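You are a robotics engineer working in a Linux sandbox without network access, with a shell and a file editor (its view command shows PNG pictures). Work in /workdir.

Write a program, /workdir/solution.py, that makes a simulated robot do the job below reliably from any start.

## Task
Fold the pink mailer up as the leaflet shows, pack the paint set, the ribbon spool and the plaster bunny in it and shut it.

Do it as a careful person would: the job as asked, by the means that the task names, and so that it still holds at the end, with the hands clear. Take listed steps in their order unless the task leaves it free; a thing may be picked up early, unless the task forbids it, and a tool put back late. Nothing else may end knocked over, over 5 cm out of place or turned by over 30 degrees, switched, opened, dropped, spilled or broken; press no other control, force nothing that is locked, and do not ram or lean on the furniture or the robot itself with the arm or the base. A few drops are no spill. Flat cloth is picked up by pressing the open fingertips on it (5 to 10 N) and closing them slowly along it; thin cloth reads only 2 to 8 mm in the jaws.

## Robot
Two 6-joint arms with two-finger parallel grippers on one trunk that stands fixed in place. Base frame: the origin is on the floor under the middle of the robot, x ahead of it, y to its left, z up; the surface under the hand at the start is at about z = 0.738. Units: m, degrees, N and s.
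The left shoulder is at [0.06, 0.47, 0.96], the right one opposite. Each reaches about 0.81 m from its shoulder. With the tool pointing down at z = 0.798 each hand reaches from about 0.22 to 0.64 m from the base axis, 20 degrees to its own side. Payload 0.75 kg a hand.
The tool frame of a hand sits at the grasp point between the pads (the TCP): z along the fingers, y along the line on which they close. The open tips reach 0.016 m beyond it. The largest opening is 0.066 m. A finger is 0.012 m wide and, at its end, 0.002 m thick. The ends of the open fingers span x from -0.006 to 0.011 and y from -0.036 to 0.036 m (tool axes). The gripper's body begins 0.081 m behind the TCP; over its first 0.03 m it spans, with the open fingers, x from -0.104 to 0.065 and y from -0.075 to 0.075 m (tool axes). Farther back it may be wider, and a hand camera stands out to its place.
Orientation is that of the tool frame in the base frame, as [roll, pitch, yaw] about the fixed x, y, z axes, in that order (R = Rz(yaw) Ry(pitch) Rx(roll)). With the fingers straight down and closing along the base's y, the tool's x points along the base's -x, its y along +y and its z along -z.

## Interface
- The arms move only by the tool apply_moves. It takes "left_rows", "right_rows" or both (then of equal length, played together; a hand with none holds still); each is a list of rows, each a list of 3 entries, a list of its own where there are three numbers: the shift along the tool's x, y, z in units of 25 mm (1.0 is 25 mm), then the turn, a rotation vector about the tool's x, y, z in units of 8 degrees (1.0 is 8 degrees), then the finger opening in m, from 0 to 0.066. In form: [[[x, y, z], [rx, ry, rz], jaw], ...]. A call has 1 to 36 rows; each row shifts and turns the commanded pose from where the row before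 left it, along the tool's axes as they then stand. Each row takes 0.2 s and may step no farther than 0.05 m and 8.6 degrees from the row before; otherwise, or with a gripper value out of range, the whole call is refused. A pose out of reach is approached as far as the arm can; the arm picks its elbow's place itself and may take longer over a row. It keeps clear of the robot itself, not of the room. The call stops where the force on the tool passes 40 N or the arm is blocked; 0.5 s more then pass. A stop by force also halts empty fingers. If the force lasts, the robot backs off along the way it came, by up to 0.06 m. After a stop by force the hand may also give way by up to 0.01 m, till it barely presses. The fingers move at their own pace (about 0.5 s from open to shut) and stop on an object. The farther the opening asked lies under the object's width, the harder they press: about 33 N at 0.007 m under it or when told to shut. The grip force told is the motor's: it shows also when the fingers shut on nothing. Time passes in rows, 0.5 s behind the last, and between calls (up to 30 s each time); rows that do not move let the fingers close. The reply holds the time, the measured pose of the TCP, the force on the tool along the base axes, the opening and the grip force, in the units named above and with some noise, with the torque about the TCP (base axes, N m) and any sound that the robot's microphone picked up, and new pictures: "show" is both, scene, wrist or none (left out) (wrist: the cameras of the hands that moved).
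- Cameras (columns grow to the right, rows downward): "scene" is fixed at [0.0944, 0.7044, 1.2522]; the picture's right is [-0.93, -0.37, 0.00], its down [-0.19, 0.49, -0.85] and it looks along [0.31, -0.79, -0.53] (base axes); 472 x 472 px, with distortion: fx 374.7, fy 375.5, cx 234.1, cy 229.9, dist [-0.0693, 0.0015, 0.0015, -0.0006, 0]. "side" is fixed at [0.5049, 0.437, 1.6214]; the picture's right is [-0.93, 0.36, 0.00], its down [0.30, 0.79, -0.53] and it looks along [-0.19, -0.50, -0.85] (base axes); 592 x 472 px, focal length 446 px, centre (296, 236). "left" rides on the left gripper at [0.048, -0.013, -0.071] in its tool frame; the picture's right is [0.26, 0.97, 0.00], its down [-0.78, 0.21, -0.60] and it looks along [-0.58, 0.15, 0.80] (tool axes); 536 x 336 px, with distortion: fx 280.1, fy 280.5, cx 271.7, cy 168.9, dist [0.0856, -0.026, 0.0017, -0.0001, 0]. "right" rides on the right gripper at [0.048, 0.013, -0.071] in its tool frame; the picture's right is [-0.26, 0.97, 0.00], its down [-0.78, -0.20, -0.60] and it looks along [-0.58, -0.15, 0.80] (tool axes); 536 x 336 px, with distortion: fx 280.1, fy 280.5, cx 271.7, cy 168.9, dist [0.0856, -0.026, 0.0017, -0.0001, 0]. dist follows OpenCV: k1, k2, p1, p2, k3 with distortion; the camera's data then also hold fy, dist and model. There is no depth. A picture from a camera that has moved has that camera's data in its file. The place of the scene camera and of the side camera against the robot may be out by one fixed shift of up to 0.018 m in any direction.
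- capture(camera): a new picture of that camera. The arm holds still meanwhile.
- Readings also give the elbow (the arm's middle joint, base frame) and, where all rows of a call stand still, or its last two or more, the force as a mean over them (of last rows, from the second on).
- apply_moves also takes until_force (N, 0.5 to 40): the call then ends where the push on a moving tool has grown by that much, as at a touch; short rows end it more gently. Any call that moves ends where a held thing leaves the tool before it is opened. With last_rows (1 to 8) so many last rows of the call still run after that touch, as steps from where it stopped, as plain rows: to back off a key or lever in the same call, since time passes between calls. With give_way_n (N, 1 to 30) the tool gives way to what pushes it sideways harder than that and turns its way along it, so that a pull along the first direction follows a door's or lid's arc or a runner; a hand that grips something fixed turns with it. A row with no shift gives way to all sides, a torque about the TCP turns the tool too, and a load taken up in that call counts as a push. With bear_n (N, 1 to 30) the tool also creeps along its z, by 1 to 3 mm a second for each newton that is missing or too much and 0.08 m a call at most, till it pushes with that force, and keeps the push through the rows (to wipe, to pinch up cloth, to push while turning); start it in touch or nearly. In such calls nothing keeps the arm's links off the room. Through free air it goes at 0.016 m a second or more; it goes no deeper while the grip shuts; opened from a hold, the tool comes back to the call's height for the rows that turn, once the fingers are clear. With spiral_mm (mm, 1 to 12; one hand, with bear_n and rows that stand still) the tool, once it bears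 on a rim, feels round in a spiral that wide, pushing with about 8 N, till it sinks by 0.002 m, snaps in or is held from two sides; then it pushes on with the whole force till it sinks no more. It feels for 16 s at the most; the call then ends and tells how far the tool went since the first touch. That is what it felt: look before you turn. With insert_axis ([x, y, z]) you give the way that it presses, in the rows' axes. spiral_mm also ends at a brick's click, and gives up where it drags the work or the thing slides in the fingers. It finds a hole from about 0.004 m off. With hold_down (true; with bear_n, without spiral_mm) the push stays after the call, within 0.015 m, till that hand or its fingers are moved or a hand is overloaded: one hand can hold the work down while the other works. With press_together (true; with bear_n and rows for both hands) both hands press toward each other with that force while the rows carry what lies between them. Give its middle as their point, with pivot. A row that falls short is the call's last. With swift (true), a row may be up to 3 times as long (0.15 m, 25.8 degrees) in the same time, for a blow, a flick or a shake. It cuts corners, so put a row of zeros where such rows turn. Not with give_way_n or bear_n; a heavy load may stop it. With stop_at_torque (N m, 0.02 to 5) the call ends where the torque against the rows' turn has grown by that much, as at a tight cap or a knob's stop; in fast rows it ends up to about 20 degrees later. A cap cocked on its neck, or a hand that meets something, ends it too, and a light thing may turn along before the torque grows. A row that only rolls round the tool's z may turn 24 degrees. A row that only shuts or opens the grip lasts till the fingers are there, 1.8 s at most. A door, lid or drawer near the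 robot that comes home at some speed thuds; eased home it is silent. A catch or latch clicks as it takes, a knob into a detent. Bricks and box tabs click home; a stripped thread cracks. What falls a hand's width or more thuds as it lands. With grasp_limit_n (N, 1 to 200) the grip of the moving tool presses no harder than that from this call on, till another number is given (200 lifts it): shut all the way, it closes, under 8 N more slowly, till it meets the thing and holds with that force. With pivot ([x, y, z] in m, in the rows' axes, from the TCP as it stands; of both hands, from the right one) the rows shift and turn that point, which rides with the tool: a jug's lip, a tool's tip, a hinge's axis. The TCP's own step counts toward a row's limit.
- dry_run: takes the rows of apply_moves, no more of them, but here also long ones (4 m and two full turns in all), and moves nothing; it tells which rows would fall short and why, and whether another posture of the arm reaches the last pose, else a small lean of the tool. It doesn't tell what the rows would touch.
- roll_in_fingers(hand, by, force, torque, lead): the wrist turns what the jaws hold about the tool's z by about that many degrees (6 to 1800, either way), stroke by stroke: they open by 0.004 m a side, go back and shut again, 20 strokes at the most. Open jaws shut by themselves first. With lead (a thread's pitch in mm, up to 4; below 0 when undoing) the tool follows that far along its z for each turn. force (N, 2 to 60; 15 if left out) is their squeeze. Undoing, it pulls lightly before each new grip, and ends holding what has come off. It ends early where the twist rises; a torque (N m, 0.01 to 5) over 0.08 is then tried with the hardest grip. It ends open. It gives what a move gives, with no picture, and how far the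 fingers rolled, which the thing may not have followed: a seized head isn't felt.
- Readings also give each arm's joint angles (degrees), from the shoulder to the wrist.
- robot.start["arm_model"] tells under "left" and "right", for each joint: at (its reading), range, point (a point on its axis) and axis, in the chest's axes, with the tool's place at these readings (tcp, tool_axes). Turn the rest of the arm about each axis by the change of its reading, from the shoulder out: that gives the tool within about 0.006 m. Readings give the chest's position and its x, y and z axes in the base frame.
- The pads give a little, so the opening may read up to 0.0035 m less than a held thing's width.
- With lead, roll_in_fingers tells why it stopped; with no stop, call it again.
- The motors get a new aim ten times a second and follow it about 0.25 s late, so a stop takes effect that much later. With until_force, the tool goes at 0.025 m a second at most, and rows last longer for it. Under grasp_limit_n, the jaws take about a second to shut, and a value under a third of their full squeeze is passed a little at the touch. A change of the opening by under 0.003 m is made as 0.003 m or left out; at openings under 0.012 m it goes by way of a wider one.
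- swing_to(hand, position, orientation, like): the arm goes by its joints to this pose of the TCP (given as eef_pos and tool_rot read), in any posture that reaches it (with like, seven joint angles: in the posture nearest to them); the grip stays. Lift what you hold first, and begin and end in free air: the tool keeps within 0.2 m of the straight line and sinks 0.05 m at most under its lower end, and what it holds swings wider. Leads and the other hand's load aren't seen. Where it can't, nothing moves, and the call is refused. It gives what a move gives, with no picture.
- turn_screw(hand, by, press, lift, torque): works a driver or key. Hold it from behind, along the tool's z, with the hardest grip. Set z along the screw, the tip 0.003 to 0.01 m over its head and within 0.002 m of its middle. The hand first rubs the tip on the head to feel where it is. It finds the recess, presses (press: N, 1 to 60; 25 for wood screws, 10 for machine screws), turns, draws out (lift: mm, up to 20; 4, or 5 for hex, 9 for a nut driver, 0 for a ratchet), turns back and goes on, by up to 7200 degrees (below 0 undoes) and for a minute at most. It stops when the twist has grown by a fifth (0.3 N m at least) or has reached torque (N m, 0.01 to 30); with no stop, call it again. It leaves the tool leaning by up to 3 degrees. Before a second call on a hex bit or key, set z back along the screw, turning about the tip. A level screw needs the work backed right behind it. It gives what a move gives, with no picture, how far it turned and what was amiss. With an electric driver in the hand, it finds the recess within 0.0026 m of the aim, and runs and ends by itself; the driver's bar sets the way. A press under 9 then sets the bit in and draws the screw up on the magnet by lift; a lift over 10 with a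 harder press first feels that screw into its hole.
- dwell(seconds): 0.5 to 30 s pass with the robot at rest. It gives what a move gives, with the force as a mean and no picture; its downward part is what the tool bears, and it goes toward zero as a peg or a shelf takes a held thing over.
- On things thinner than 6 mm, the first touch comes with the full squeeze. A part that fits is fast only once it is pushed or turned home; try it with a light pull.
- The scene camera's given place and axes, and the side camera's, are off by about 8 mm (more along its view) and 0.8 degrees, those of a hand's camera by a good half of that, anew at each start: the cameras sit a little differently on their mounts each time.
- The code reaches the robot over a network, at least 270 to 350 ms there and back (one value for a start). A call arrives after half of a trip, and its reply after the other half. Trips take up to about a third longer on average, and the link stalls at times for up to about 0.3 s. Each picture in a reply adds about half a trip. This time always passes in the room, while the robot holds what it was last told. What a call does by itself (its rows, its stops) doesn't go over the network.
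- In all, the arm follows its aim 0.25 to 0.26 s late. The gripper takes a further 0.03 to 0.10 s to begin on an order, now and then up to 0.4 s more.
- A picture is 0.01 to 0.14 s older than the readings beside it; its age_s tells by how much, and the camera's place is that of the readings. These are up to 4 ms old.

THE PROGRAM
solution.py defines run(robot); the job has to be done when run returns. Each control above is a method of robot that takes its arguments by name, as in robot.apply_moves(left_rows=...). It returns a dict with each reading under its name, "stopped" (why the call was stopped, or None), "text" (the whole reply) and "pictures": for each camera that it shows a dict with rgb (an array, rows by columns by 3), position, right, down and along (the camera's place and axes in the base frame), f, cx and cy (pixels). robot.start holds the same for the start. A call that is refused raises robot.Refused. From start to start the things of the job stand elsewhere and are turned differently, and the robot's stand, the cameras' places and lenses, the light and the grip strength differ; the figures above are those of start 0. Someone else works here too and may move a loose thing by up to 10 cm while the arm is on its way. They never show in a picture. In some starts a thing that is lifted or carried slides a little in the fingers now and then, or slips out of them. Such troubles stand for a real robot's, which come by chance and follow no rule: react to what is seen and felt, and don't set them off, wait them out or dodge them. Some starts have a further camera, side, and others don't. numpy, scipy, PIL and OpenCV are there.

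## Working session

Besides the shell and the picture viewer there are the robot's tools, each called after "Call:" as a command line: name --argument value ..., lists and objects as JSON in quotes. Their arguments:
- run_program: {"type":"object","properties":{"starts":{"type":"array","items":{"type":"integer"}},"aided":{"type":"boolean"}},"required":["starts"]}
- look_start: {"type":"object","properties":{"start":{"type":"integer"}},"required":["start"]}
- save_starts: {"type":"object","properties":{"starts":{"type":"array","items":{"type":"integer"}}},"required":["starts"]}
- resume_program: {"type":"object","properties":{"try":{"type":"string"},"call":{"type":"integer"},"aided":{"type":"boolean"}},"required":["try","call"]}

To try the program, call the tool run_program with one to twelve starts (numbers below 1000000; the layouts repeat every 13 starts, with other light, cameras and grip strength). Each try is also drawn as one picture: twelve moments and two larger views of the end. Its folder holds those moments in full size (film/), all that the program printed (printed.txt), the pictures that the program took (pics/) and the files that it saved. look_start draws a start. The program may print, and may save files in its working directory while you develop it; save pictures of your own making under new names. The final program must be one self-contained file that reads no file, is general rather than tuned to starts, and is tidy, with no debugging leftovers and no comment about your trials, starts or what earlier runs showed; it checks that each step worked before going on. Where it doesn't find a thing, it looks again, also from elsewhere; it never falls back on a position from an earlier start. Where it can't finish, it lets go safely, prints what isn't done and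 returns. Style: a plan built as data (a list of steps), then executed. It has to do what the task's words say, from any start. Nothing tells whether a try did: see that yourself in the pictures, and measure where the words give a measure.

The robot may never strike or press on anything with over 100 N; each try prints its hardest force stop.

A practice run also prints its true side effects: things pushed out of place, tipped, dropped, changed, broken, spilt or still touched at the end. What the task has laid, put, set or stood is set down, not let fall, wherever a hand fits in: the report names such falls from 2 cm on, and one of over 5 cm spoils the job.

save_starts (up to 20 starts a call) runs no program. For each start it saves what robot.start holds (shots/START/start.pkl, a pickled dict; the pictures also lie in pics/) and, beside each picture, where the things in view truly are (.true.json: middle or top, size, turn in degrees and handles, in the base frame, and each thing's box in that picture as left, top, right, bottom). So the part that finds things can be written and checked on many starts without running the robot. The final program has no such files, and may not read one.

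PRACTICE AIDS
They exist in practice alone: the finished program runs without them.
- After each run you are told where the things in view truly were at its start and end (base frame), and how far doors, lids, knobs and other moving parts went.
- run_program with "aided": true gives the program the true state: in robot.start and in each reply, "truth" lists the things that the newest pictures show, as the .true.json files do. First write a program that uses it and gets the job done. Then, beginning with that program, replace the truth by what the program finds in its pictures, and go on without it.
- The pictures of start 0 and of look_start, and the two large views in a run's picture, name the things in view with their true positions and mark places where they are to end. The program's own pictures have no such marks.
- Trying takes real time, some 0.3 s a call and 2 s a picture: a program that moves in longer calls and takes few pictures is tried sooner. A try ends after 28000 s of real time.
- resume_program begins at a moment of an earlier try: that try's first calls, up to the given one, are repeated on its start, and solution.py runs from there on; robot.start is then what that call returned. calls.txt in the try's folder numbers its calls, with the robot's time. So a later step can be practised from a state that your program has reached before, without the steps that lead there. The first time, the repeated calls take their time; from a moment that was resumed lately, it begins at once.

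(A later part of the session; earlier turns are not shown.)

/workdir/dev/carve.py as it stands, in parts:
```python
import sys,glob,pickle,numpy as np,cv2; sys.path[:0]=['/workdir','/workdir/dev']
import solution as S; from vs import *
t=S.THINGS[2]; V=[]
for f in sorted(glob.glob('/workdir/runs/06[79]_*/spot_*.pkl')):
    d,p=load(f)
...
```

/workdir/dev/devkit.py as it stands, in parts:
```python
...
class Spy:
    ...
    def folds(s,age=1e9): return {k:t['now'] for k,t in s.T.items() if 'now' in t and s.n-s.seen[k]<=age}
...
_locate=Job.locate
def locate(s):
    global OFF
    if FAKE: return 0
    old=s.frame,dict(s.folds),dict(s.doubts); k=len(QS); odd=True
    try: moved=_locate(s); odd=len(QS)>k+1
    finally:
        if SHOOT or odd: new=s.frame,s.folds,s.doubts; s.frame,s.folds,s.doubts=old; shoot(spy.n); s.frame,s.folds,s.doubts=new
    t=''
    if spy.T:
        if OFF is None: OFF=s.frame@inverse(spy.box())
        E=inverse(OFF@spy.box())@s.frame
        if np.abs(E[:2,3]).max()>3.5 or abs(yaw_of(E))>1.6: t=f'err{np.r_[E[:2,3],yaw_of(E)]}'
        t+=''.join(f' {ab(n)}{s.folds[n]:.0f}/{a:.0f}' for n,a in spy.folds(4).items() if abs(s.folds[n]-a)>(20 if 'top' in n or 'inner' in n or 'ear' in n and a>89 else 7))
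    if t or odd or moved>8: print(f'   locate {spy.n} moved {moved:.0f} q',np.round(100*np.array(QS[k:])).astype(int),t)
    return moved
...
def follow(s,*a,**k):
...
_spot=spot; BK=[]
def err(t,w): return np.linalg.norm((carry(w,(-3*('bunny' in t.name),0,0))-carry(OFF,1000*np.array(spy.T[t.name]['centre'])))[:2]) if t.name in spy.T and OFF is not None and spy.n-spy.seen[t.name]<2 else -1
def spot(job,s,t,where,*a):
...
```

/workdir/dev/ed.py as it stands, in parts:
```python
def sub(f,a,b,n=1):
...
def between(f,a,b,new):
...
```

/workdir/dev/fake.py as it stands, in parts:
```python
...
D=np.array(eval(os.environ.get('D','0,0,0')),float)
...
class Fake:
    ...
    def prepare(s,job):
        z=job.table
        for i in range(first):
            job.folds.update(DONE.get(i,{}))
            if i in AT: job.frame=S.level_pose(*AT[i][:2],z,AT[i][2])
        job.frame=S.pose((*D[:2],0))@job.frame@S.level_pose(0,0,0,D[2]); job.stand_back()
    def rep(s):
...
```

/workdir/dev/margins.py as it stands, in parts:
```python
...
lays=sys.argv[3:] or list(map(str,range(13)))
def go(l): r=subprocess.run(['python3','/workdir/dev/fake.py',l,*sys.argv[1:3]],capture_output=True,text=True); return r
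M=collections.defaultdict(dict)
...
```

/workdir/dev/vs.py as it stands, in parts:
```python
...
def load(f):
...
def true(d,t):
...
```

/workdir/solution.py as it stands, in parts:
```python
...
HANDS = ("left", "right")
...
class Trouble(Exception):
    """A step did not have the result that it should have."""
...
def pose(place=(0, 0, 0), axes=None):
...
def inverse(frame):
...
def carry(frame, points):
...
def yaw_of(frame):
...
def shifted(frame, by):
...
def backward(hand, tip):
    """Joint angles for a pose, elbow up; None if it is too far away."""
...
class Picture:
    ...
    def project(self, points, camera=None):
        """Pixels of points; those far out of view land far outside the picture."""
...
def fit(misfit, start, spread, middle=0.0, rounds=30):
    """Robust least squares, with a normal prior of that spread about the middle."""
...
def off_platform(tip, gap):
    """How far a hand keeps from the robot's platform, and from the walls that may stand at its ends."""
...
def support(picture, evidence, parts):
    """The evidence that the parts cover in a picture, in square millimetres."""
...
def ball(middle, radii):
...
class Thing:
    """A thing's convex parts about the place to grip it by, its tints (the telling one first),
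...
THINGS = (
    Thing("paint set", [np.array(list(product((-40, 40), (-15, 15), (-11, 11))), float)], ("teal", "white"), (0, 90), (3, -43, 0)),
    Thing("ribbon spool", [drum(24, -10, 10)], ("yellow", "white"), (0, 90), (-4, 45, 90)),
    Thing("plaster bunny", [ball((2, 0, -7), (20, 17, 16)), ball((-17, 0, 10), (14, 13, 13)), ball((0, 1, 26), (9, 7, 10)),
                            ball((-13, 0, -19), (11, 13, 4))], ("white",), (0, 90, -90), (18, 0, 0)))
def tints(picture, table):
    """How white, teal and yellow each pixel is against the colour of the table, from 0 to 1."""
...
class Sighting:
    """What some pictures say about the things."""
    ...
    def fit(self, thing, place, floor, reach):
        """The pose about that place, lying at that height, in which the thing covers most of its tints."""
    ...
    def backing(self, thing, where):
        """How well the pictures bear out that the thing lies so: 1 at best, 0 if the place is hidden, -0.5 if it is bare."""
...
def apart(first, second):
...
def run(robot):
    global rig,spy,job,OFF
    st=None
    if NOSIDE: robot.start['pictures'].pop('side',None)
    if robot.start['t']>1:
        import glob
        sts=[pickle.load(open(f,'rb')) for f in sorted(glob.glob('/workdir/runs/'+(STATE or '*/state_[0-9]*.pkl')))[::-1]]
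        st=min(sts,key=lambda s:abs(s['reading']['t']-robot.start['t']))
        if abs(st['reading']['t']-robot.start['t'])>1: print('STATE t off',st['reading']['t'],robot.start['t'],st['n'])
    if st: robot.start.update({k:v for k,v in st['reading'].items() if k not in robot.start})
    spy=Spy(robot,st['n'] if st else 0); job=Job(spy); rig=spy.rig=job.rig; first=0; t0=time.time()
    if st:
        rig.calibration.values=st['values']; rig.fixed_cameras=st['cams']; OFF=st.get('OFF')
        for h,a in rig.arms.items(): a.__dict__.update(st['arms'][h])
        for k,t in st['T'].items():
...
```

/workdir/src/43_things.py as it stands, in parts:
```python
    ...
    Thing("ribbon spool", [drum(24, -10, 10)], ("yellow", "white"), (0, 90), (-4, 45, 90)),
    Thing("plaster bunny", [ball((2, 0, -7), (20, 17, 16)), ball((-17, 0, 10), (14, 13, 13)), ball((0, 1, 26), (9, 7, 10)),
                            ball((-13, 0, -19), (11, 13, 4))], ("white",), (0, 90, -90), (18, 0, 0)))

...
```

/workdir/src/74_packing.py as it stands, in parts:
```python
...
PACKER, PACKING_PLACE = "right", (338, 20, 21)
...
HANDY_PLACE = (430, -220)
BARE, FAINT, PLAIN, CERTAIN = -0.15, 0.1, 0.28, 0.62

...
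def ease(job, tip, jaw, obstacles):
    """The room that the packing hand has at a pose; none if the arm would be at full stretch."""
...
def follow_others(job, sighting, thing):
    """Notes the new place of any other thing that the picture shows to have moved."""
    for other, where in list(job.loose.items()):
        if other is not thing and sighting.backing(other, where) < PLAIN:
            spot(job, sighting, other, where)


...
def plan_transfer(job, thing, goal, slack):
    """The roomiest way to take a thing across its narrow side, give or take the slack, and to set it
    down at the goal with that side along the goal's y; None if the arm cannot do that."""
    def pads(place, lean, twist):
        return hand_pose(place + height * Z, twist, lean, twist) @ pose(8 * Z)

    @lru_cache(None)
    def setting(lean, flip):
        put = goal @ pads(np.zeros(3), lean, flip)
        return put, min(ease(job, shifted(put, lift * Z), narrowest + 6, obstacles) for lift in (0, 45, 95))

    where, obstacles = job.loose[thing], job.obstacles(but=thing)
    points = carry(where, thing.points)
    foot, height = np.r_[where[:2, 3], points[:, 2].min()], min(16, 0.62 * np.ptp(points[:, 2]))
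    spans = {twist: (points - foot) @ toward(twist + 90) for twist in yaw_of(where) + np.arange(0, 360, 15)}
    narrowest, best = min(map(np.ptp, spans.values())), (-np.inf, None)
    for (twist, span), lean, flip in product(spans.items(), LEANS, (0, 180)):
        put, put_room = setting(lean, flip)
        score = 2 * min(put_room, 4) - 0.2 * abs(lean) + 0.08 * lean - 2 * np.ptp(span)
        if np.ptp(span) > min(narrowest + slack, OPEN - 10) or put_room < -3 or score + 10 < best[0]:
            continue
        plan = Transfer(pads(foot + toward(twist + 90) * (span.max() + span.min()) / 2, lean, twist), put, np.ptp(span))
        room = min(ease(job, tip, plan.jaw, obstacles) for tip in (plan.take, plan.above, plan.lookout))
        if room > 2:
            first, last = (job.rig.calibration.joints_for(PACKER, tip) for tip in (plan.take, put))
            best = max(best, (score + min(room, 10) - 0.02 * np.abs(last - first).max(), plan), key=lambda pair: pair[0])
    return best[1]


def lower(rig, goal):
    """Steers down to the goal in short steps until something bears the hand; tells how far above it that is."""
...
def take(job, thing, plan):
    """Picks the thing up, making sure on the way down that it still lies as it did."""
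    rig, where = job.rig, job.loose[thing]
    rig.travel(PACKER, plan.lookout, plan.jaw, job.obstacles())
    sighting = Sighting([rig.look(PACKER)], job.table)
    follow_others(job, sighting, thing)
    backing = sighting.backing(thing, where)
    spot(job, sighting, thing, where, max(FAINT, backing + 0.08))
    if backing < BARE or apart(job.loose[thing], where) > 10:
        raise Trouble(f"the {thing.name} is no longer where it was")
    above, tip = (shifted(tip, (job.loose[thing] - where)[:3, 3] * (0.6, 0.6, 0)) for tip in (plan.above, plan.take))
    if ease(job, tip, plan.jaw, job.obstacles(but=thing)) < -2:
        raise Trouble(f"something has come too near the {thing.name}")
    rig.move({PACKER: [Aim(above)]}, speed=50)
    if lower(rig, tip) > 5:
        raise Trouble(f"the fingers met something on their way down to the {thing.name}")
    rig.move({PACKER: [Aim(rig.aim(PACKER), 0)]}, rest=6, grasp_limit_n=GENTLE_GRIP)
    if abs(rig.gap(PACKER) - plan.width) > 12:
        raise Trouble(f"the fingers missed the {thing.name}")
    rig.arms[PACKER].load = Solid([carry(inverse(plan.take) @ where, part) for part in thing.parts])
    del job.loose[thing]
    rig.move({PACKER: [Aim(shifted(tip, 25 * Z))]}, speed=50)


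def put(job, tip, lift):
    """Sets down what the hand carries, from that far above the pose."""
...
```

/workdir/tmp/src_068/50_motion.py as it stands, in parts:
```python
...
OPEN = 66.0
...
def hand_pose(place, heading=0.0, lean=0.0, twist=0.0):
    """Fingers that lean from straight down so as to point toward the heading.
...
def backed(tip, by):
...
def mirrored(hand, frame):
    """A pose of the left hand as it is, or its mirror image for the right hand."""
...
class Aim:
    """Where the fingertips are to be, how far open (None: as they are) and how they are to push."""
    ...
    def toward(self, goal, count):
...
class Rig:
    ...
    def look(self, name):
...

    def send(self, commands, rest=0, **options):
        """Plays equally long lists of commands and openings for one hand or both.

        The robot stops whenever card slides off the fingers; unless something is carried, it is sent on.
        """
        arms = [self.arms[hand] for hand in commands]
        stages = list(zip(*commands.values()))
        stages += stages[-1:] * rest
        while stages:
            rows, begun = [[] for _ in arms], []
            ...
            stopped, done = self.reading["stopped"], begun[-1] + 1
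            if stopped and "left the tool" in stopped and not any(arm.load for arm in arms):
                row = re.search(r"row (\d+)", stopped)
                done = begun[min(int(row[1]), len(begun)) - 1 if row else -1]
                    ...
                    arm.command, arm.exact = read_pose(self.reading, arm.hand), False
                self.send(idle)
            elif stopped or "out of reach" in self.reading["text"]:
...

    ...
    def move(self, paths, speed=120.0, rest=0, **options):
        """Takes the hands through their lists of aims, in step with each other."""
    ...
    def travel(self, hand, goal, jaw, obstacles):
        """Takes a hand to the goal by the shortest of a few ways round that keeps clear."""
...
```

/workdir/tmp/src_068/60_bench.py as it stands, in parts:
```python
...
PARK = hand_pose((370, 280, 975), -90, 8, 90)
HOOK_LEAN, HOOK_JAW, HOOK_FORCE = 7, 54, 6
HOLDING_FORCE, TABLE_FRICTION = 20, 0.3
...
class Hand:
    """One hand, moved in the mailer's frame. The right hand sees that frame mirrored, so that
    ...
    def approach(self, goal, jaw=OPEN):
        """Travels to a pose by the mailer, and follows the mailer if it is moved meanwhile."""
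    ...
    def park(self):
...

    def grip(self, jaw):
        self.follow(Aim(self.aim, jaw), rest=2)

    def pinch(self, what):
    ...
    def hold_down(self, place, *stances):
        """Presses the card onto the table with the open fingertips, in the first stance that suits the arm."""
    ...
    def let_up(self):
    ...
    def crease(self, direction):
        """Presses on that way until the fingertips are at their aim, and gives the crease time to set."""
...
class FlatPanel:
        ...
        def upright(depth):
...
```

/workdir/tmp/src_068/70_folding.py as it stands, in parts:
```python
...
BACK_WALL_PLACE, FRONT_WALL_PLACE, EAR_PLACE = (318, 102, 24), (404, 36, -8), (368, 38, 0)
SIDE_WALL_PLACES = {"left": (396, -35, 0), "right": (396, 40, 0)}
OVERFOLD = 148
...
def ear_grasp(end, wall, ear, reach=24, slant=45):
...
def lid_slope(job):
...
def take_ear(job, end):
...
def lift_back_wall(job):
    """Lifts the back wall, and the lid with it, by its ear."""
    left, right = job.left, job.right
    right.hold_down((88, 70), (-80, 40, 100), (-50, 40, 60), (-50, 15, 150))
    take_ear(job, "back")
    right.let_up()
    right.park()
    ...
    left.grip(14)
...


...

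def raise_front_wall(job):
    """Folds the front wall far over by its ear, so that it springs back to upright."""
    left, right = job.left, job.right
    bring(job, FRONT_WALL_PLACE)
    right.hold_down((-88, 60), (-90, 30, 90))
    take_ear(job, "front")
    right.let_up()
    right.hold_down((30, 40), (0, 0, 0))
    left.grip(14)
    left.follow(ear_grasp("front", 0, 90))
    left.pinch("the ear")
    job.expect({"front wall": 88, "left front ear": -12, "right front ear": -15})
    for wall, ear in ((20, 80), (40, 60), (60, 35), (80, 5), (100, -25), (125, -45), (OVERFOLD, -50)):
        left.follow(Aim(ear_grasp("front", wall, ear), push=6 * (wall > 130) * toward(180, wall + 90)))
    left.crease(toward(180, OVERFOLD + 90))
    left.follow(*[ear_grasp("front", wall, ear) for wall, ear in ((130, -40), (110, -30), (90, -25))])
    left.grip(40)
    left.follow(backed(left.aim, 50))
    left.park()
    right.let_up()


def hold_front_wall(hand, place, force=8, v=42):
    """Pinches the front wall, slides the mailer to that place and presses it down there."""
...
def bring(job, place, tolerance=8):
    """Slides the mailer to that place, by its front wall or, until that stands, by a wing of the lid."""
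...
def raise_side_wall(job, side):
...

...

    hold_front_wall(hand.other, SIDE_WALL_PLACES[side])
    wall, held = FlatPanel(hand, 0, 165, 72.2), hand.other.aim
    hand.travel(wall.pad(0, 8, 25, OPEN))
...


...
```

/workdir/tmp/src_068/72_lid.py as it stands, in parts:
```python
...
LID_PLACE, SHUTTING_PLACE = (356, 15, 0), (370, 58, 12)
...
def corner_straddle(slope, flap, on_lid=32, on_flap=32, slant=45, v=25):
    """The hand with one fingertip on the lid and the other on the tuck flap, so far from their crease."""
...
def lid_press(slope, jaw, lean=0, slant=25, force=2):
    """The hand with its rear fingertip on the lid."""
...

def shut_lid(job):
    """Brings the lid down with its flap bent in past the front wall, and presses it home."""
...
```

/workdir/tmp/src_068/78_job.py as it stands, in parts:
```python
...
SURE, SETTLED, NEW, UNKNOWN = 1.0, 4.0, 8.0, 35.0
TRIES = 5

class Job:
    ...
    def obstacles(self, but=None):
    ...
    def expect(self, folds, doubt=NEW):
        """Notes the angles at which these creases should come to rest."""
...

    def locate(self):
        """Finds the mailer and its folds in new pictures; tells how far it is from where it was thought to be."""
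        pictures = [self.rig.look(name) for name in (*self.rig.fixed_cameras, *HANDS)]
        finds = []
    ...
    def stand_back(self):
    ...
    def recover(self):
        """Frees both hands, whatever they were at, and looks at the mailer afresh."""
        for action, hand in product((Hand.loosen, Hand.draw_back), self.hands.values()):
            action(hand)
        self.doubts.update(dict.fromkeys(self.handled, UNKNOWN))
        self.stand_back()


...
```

```bash
cd /workdir && cat > dev/bfit.py <<'E'
import sys,glob,pickle,numpy as np,cv2; sys.path[:0]=['/workdir','/workdir/dev']
import solution as S; from vs import *
from multiprocessing import Pool
t=S.THINGS[2]; V=[]
for f in sorted(glob.glob('/workdir/runs/06[79]_*/spot_*.pkl')):
    d,p=load(f)
    if t.name not in d['T'] or t.name in d['packed']: continue
    w=true(d,t); px=p.project(w[:3,3])
    if S.apart(w,d['target'])>20 or d['T'][t.name]['tilt']>2 or np.linalg.norm((p.camera-w)[:3,3])<125: continue
    s=S.Sighting([p],d['frame'][2,3]); w[2,3]=d['frame'][2,3]+5+23
    V.append([p,w,(1.5*s.tints[0]['white']-.5*s.shown[0]).astype(np.float32),s,w.copy()])
def parts(x): return [S.ball(r[:3],r[3:]) for r in np.reshape(x,(-1,6))]
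def ev(a):
    i,x=a; p,_,e,s,w=V[i]; th=S.Thing('b',parts(x),('white',),(0,90,-90),0); g=s.fit(th,w[:2,3],w[2,3]-23,14); E=S.inverse(w)@g
    return [*E[:2,3],(S.yaw_of(E)+90)%180-90,abs(S.yaw_of(E))>90,g[2,2]<.5,s.backing(th,g),np.linalg.norm((p.camera-w)[:3,3])]
def report(x):
    R=np.array(Pool(2).map(ev,[(i,x) for i in range(len(V))]))
    for r in (R[R[:,6]<175],R[R[:,6]>=175]): print(len(r),'mean',r[:,:3].mean(0),'sd',r[:,:3].std(0),'max',np.abs(r[:,:3]).max(0),'flips,rolls',r[:,3:5].sum(0),'backing',np.percentile(r[:,5],[0,50]).round(2).tolist())
report([2,1,-7,20,17,16,-17,0,10,14,13,13,0,2,26,9,7,10])
x=np.array([2,0,-7,20,17,16,-17,0,10,14,13,13,0,1,26,9,7,10,-13,0,-19,11,13,4.]); report(x)
def sc(v,P,w=None): return S.support(v[0],v[2],[S.carry(v[1] if w is None else w,q) for q in P])
for it in range(4):
    P=parts(x); O=[]
    for v in V: O.append(max(((a,b) for a in range(-5,6) for b in range(-5,6)),key=lambda o:sc(v,P,v[4]@S.pose((*o,0)))))
    O=np.array(O)-np.mean(O,0)
    for v,o in zip(V,O): v[1]=v[4]@S.pose((*o,0))
    def tot(x): P=parts(x); return sum(sc(v,P) for v in V)
    top=tot(x)
    for k in range(24):
        for s in (1,-1):
            y=x.copy(); y[k]+=s; y[2]=y[5]-23; y[20]=max(y[20],y[23]-23)
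            if tot(y)>top+10: x,top=y,tot(y)
    print(round(top/len(V)),x.astype(int).tolist())
report(x)
E
time python3 dev/bfit.py
```

```text
34 mean [ 1.3 -0.1 -6.5] sd [ 5.5  4.6 10.5] max [14.6 17.  37.4] flips,rolls [4. 5.] backing [0.17, 0.56]
53 mean [-0.7 -1.2  0.9] sd [4.7 2.3 5.7] max [13.4  4.9 18. ] flips,rolls [9. 0.] backing [0.41, 0.7]
34 mean [ 0.4 -0.9  0.1] sd [4.7 2.2 9.9] max [12.2  6.6 48.1] flips,rolls [4. 2.] backing [0.16, 0.58]
53 mean [ 0.2 -0.3  5.7] sd [3.8 2.1 5.9] max [13.2  3.7 26. ] flips,rolls [5. 0.] backing [0.41, 0.7]
1279 [3, 0, -8, 20, 17, 15, -16, -1, 10, 13, 14, 12, -1, 0, 25, 9, 8, 9, -12, -1, -19, 11, 14, 4]
1305 [3, 0, -9, 21, 16, 14, -16, -1, 9, 13, 14, 12, -1, 0, 24, 10, 9, 9, -12, -2, -18, 12, 15, 5]
1323 [4, 0, -10, 21, 16, 13, -16, -1, 9, 13, 14, 11, -1, 0, 23, 10, 9, 9, -11, -3, -18, 13, 16, 5]
1339 [4, 0, -11, 21, 16, 12, -16, -1, 8, 13, 14, 12, -1, 0, 22, 10, 9, 9, -11, -2, -18, 13, 17, 5]
34 mean [0.6 0.3 1.2] sd [4.  1.9 4.6] max [12.   4.1 11. ] flips,rolls [2. 0.] backing [0.17, 0.59]
53 mean [-0.1  0.7  2.9] sd [1.8 2.1 4.6] max [ 3.7  4.7 21.5] flips,rolls [0. 0.] backing [0.42, 0.71]
real	1m41.730s
user	3m6.200s
sys	0m0.716s
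```

```bash
cd /workdir && python3 - <<'E'
import sys; sys.path.insert(0,'dev')
from ed import *
f='src/43_things.py'
between(f,'[ball((2, 0, -7)',', ("white",), (0, 90, -90)','''[ball((2, 0, -11), (21, 16, 12)), ball((-18, 0, 8), (13, 14, 12)), ball((-3, 0, 23), (10, 9, 10)),
                            ball((-13, -1, -18), (13, 16, 5))]''')
sub('dev/vs.py',"3*('bunny'","5*('bunny'"); sub('dev/devkit.py',"-3*('bunny'","-5*('bunny'")
f='src/74_packing.py'
sub(f,"BARE, FAINT, PLAIN, CERTAIN = -0.15, 0.1, 0.28, 0.62","BARE, FAINT, PLAIN, GOOD, CERTAIN = -0.15, 0.1, 0.28, 0.5, 0.62")
sub(f,"            spot(job, sighting, other, where)\n","            spot(job, sighting, other, where, GOOD)\n")
sub(f,"min(16, 0.62 *","min(14, 0.62 *")
between(f,"    spot(job, sighting, thing, where, max(FAINT","        raise Trouble(f\"the fingers met",'''    spot(job, sighting, thing, where, max(FAINT, backing + 0.2))
    if backing < BARE or apart(job.loose[thing], where) > 9:
        raise Trouble(f"the {thing.name} is no longer where it was")
    if ease(job, plan.take, plan.jaw, job.obstacles(but=thing)) < -2:
        raise Trouble(f"something has come too near the {thing.name}")
    rig.move({PACKER: [Aim(plan.above)]}, speed=50)
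    if lower(rig, plan.take) > 5:
''')
sub(f,"[Aim(shifted(tip, 25 * Z))]}, speed=50)\n\n\ndef put","[Aim(shifted(plan.take, 25 * Z))]}, speed=50)\n\n\ndef put")

f='src/50_motion.py'
between(f,'    def send(self','        arms = [self.arms[hand] for hand in commands]','''    def harmless(self, stop):
        """The robot also stops when card slides off the fingers, or at a jolt to a hand that holds the card down."""
        if "left the tool" in stop:
            return not any(arm.load for arm in self.arms.values())
        return "force" in stop and any(arm.push[2] < -10 and f"({hand} hand)" in stop for hand, arm in self.arms.items())

    def send(self, commands, rest=0, patience=3, **options):
        """Plays equally long lists of commands and openings for one hand or both, going on after a few harmless stops."""
''')
sub(f,'''            if stopped and "left the tool" in stopped and not any(arm.load for arm in arms):
''','''            if stopped and patience and self.harmless(stopped):
                patience -= 1
''')
sub(f,"self.send(idle)","self.send(idle, patience=patience)")

f='src/78_job.py'
sub(f,"TRIES = 5","TRIES = 7")
sub(f,"    def locate(self):","    def locate(self, *glances):")
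sub(f,"pictures = [self.rig.look(name) for name in (*self.rig.fixed_cameras, *HANDS)]","pictures = [*glances, *map(self.rig.look, (*self.rig.fixed_cameras, *HANDS))]")
sub(f,'''        """Frees both hands, whatever they were at, and looks at the mailer afresh."""
        for action, hand in product((Hand.loosen, Hand.draw_back), self.hands.values()):
            action(hand)
        self.doubts.update(dict.fromkeys(self.handled, UNKNOWN))
        self.stand_back()
''','''        """Frees both hands, whatever they were at, and looks at the mailer afresh from several sides."""
        for action, hand in product((Hand.loosen, Hand.draw_back, Hand.park), self.hands.values()):
            action(hand)
        self.doubts.update(dict.fromkeys(self.handled, UNKNOWN))
        self.locate(*self.left.glances(), *self.right.glances())
''')
f='src/60_bench.py'
sub(f,'''    def grip(self, jaw):''','''    def glances(self):
        """Pictures from behind and from ahead of the parking place."""
        pictures = []
        for place in GLANCES:
            self.rig.travel(self.name, mirrored(self.name, place), OPEN, self.job.obstacles())
            pictures.append(self.rig.look(self.name))
        self.park()
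        return pictures

    def grip(self, jaw):''')
sub(f,"HOOK_LEAN, HOOK_JAW","GLANCES = (hand_pose((250, 230, 990), -55, 4, 125), hand_pose((520, 270, 975), -125, 8, 55))\nHOOK_LEAN, HOOK_JAW")
sub('dev/devkit.py',"def locate(s):","def locate(s,*g):"); sub('dev/devkit.py',"moved=_locate(s)","moved=_locate(s,*g)")
E
./mk; python3 - <<'E'
import solution as S,numpy as np
for g in (S.PARK,*S.GLANCES):
    print(S.backward('left',g), S.off_platform(g,66)); c=S.carry(g,S.LENS); d=g[:3,:3]@np.array([-.58,.15,.8]); print('  looks at',c+d*(760-c[2])/d[2])
E
```

```text
[ 27.7  -0.2 103.9   7.4  72.7 -64.3] 166.875
  looks at [419.2  52.5 760. ]
[ 51.5 -11.2 112.9   0.3  74.4  -3.6] 163.65121763127934
  looks at [411.6  84.8 760. ]
[  20.5   31.5   57.6    7.8   92.8 -104.3] 256.7346533129183
  looks at [429.8  55.4 760. ]
```

```bash
cd /workdir && python3 - <<'E'
import sys; sys.path.insert(0,'dev')
from ed import *
sub('src/50_motion.py',"patience=3","patience=4")
f='src/70_folding.py'
sub(f,'''    left, right = job.left, job.right
    right.hold_down((88, 70)''','''    left, right = job.left, job.right
    if job.folds["back wall"] > 30:
        return
    right.hold_down((88, 70)''')
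between(f,'def raise_front_wall','    left.crease(toward(180','''def raise_front_wall(job):
    """Folds the front wall far over by its ear, so that it springs back to upright."""
    left, right = job.left, job.right
    bring(job, FRONT_WALL_PLACE)
    flat = job.folds["front wall"] < 30
    start = (0, 90) if flat else (job.folds["front wall"], job.folds["left front ear"])
    if flat:
        right.hold_down((-88, 60), (-90, 30, 90))
        take_ear(job, "front")
        right.let_up()
    right.hold_down((30, 40), (0, 0, 0))
    if flat:
        left.grip(14)
    else:
        left.travel(backed(ear_grasp("front", *start), 50), 40)
    left.follow(ear_grasp("front", *start))
    left.pinch("the ear")
    job.expect({"front wall": 88, "left front ear": -12, "right front ear": -15})
    for wall, ear in ((20, 80), (40, 60), (60, 35), (80, 5), (100, -25), (125, -45), (OVERFOLD, -50)):
        if wall > start[0]:
            left.follow(Aim(ear_grasp("front", wall, ear), push=6 * (wall > 130) * toward(180, wall + 90)))
''')
sub(f,'''    hold_front_wall(hand.other, SIDE_WALL_PLACES[side])
    wall, held =''','''    if job.folds[f"{side} outer wall"] > 18:
        return
    hold_front_wall(hand.other, SIDE_WALL_PLACES[side])
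    wall, held =''')
f='src/72_lid.py'
between(f,'def shut_lid',None,'''def tuck_flap(job):
    """Brings the lid down with its flap bent in past the front wall."""
    hand, ajar = job.left, lid_slope(job)
    start = corner_straddle(ajar, job.folds["tuck flap"], slant=40)
    hand.approach(backed(start.pose, 45), OPEN)
    hand.follow(start.pose)
    job.expect({"lid": 30, "tuck flap": 80})
    for slope, flap, slant, force in ((ajar, 85, 40, 2), (110, 105, 38, 4), (120, 117, 36, 3), (130, 123, 34, 2),
                                      (140, 123, 32, 2), (150, 122, 30, 2), (160, 116, 30, 2)):
        hand.follow(replace(corner_straddle(max(ajar, slope), flap, slant=slant), push=-force * Z), speed=30)
    hand.follow(lid_press(160, 38, 15, 30), lid_press(160, 60), speed=30)


def shut_lid(job):
    """Tucks the flap in, unless it is in already, and presses the lid home."""
    hand = job.left
    if lid_slope(job) < 108:
        bring(job, SHUTTING_PLACE, 14)
    if lid_slope(job) < 150:
        tuck_flap(job)
    else:
        hand.approach(shifted(lid_press(160, 60).pose, 30 * Z), 60)
    job.expect({"lid": 91, "tuck flap": 88})
    hand.follow(*[lid_press(slope, 60) for slope in (165, 170, 175, 180)], speed=20)
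    hand.follow(lid_press(180, 60, force=10), rest=8)
    hand.follow(hand.tip)
    hand.follow(shifted(hand.tip, 10 * Z), speed=20)
    hand.follow(shifted(hand.tip, 60 * Z))
''')
f='dev/fake.py'
sub(f,"        job.frame=S.pose((*D[:2],0))","        job.folds.update(eval(os.environ.get('FO','{}')))\n        if os.environ.get('FO'): job.recover()\n        job.frame=S.pose((*D[:2],0))")
E
./mk
for fo in "32,40" "45,15" "58,-5" "74,-12" "86,-12"; do IFS=, read a b <<< $fo; echo "FW $fo"; X="bring=lambda j,p,t=0:setattr(j,'frame',level_pose(*p[:2],j.table,p[2]))" FO="{'front wall':$a,'left front ear':$b}" python3 dev/fake.py 4 5 5 2>&1 | grep -E 'start|layout|glanc' | cut -c1-170; done
for l in 25 40 55 80; do echo "lid $l"; FO="{'lid':$l}" python3 dev/fake.py 4 21 21 2>&1 | cut -c1-170; done
```

```text
FW 32,40
layout 4 calls 31 real 1s
FW 45,15
layout 4 calls 30 real 1s
FW 58,-5
layout 4 calls 31 real 1s
FW 74,-12
layout 4 calls 29 real 1s
FW 86,-12
layout 4 calls 28 real 1s
lid 25
VET shut_lid hand.follow(replace(corner_straddle(max(ajar, sl | l:J5=7@2 /3
VET shut_lid hand.follow(replace(corner_straddle(max(ajar, sl | l:J5=8@0 /3
VET shut_lid hand.follow(lid_press(160, 38, 15, 30), lid_pres | l:J5=7@2 /7
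layout 4 calls 24 real 1s
lid 40
VET shut_lid hand.follow(replace(corner_straddle(max(ajar, sl | l:J5=7@2 /3
VET shut_lid hand.follow(replace(corner_straddle(max(ajar, sl | l:J5=8@0 /3
VET shut_lid hand.follow(lid_press(160, 38, 15, 30), lid_pres | l:J5=7@2 /7
layout 4 calls 24 real 1s
lid 55
VET shut_lid hand.follow(replace(corner_straddle(max(ajar, sl | l:J5=0@1 /2
VET shut_lid hand.follow(replace(corner_straddle(max(ajar, sl | l:J5=4@0 /1
VET shut_lid hand.follow(replace(corner_straddle(max(ajar, sl | l:J5=7@0 /1
VET shut_lid hand.follow(lid_press(160, 38, 15, 30), lid_pres | l:J5=7@2 /7
layout 4 calls 24 real 1s
lid 80
layout 4 calls 15 real 1s
```

```bash
cd /workdir && cat dev/exp.py && cat mk && wc -l src/*
```

```text
NOSIDE=True
#!/bin/bash
cd /workdir; cat src/[1-7]* dev/devkit.py dev/exp.py > solution.py; python3 -c "import solution"
  153 src/10_geometry.py
   87 src/20_pictures.py
   71 src/30_mailer.py
  187 src/40_calibration.py
   42 src/41_clearance.py
  124 src/42_tracking.py
  112 src/43_things.py
  261 src/50_motion.py
   47 src/55_survey.py
  222 src/60_bench.py
  247 src/70_folding.py
  125 src/72_lid.py
  273 src/74_packing.py
  135 src/78_job.py
   12 src/90_run.py
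 2098 total
```

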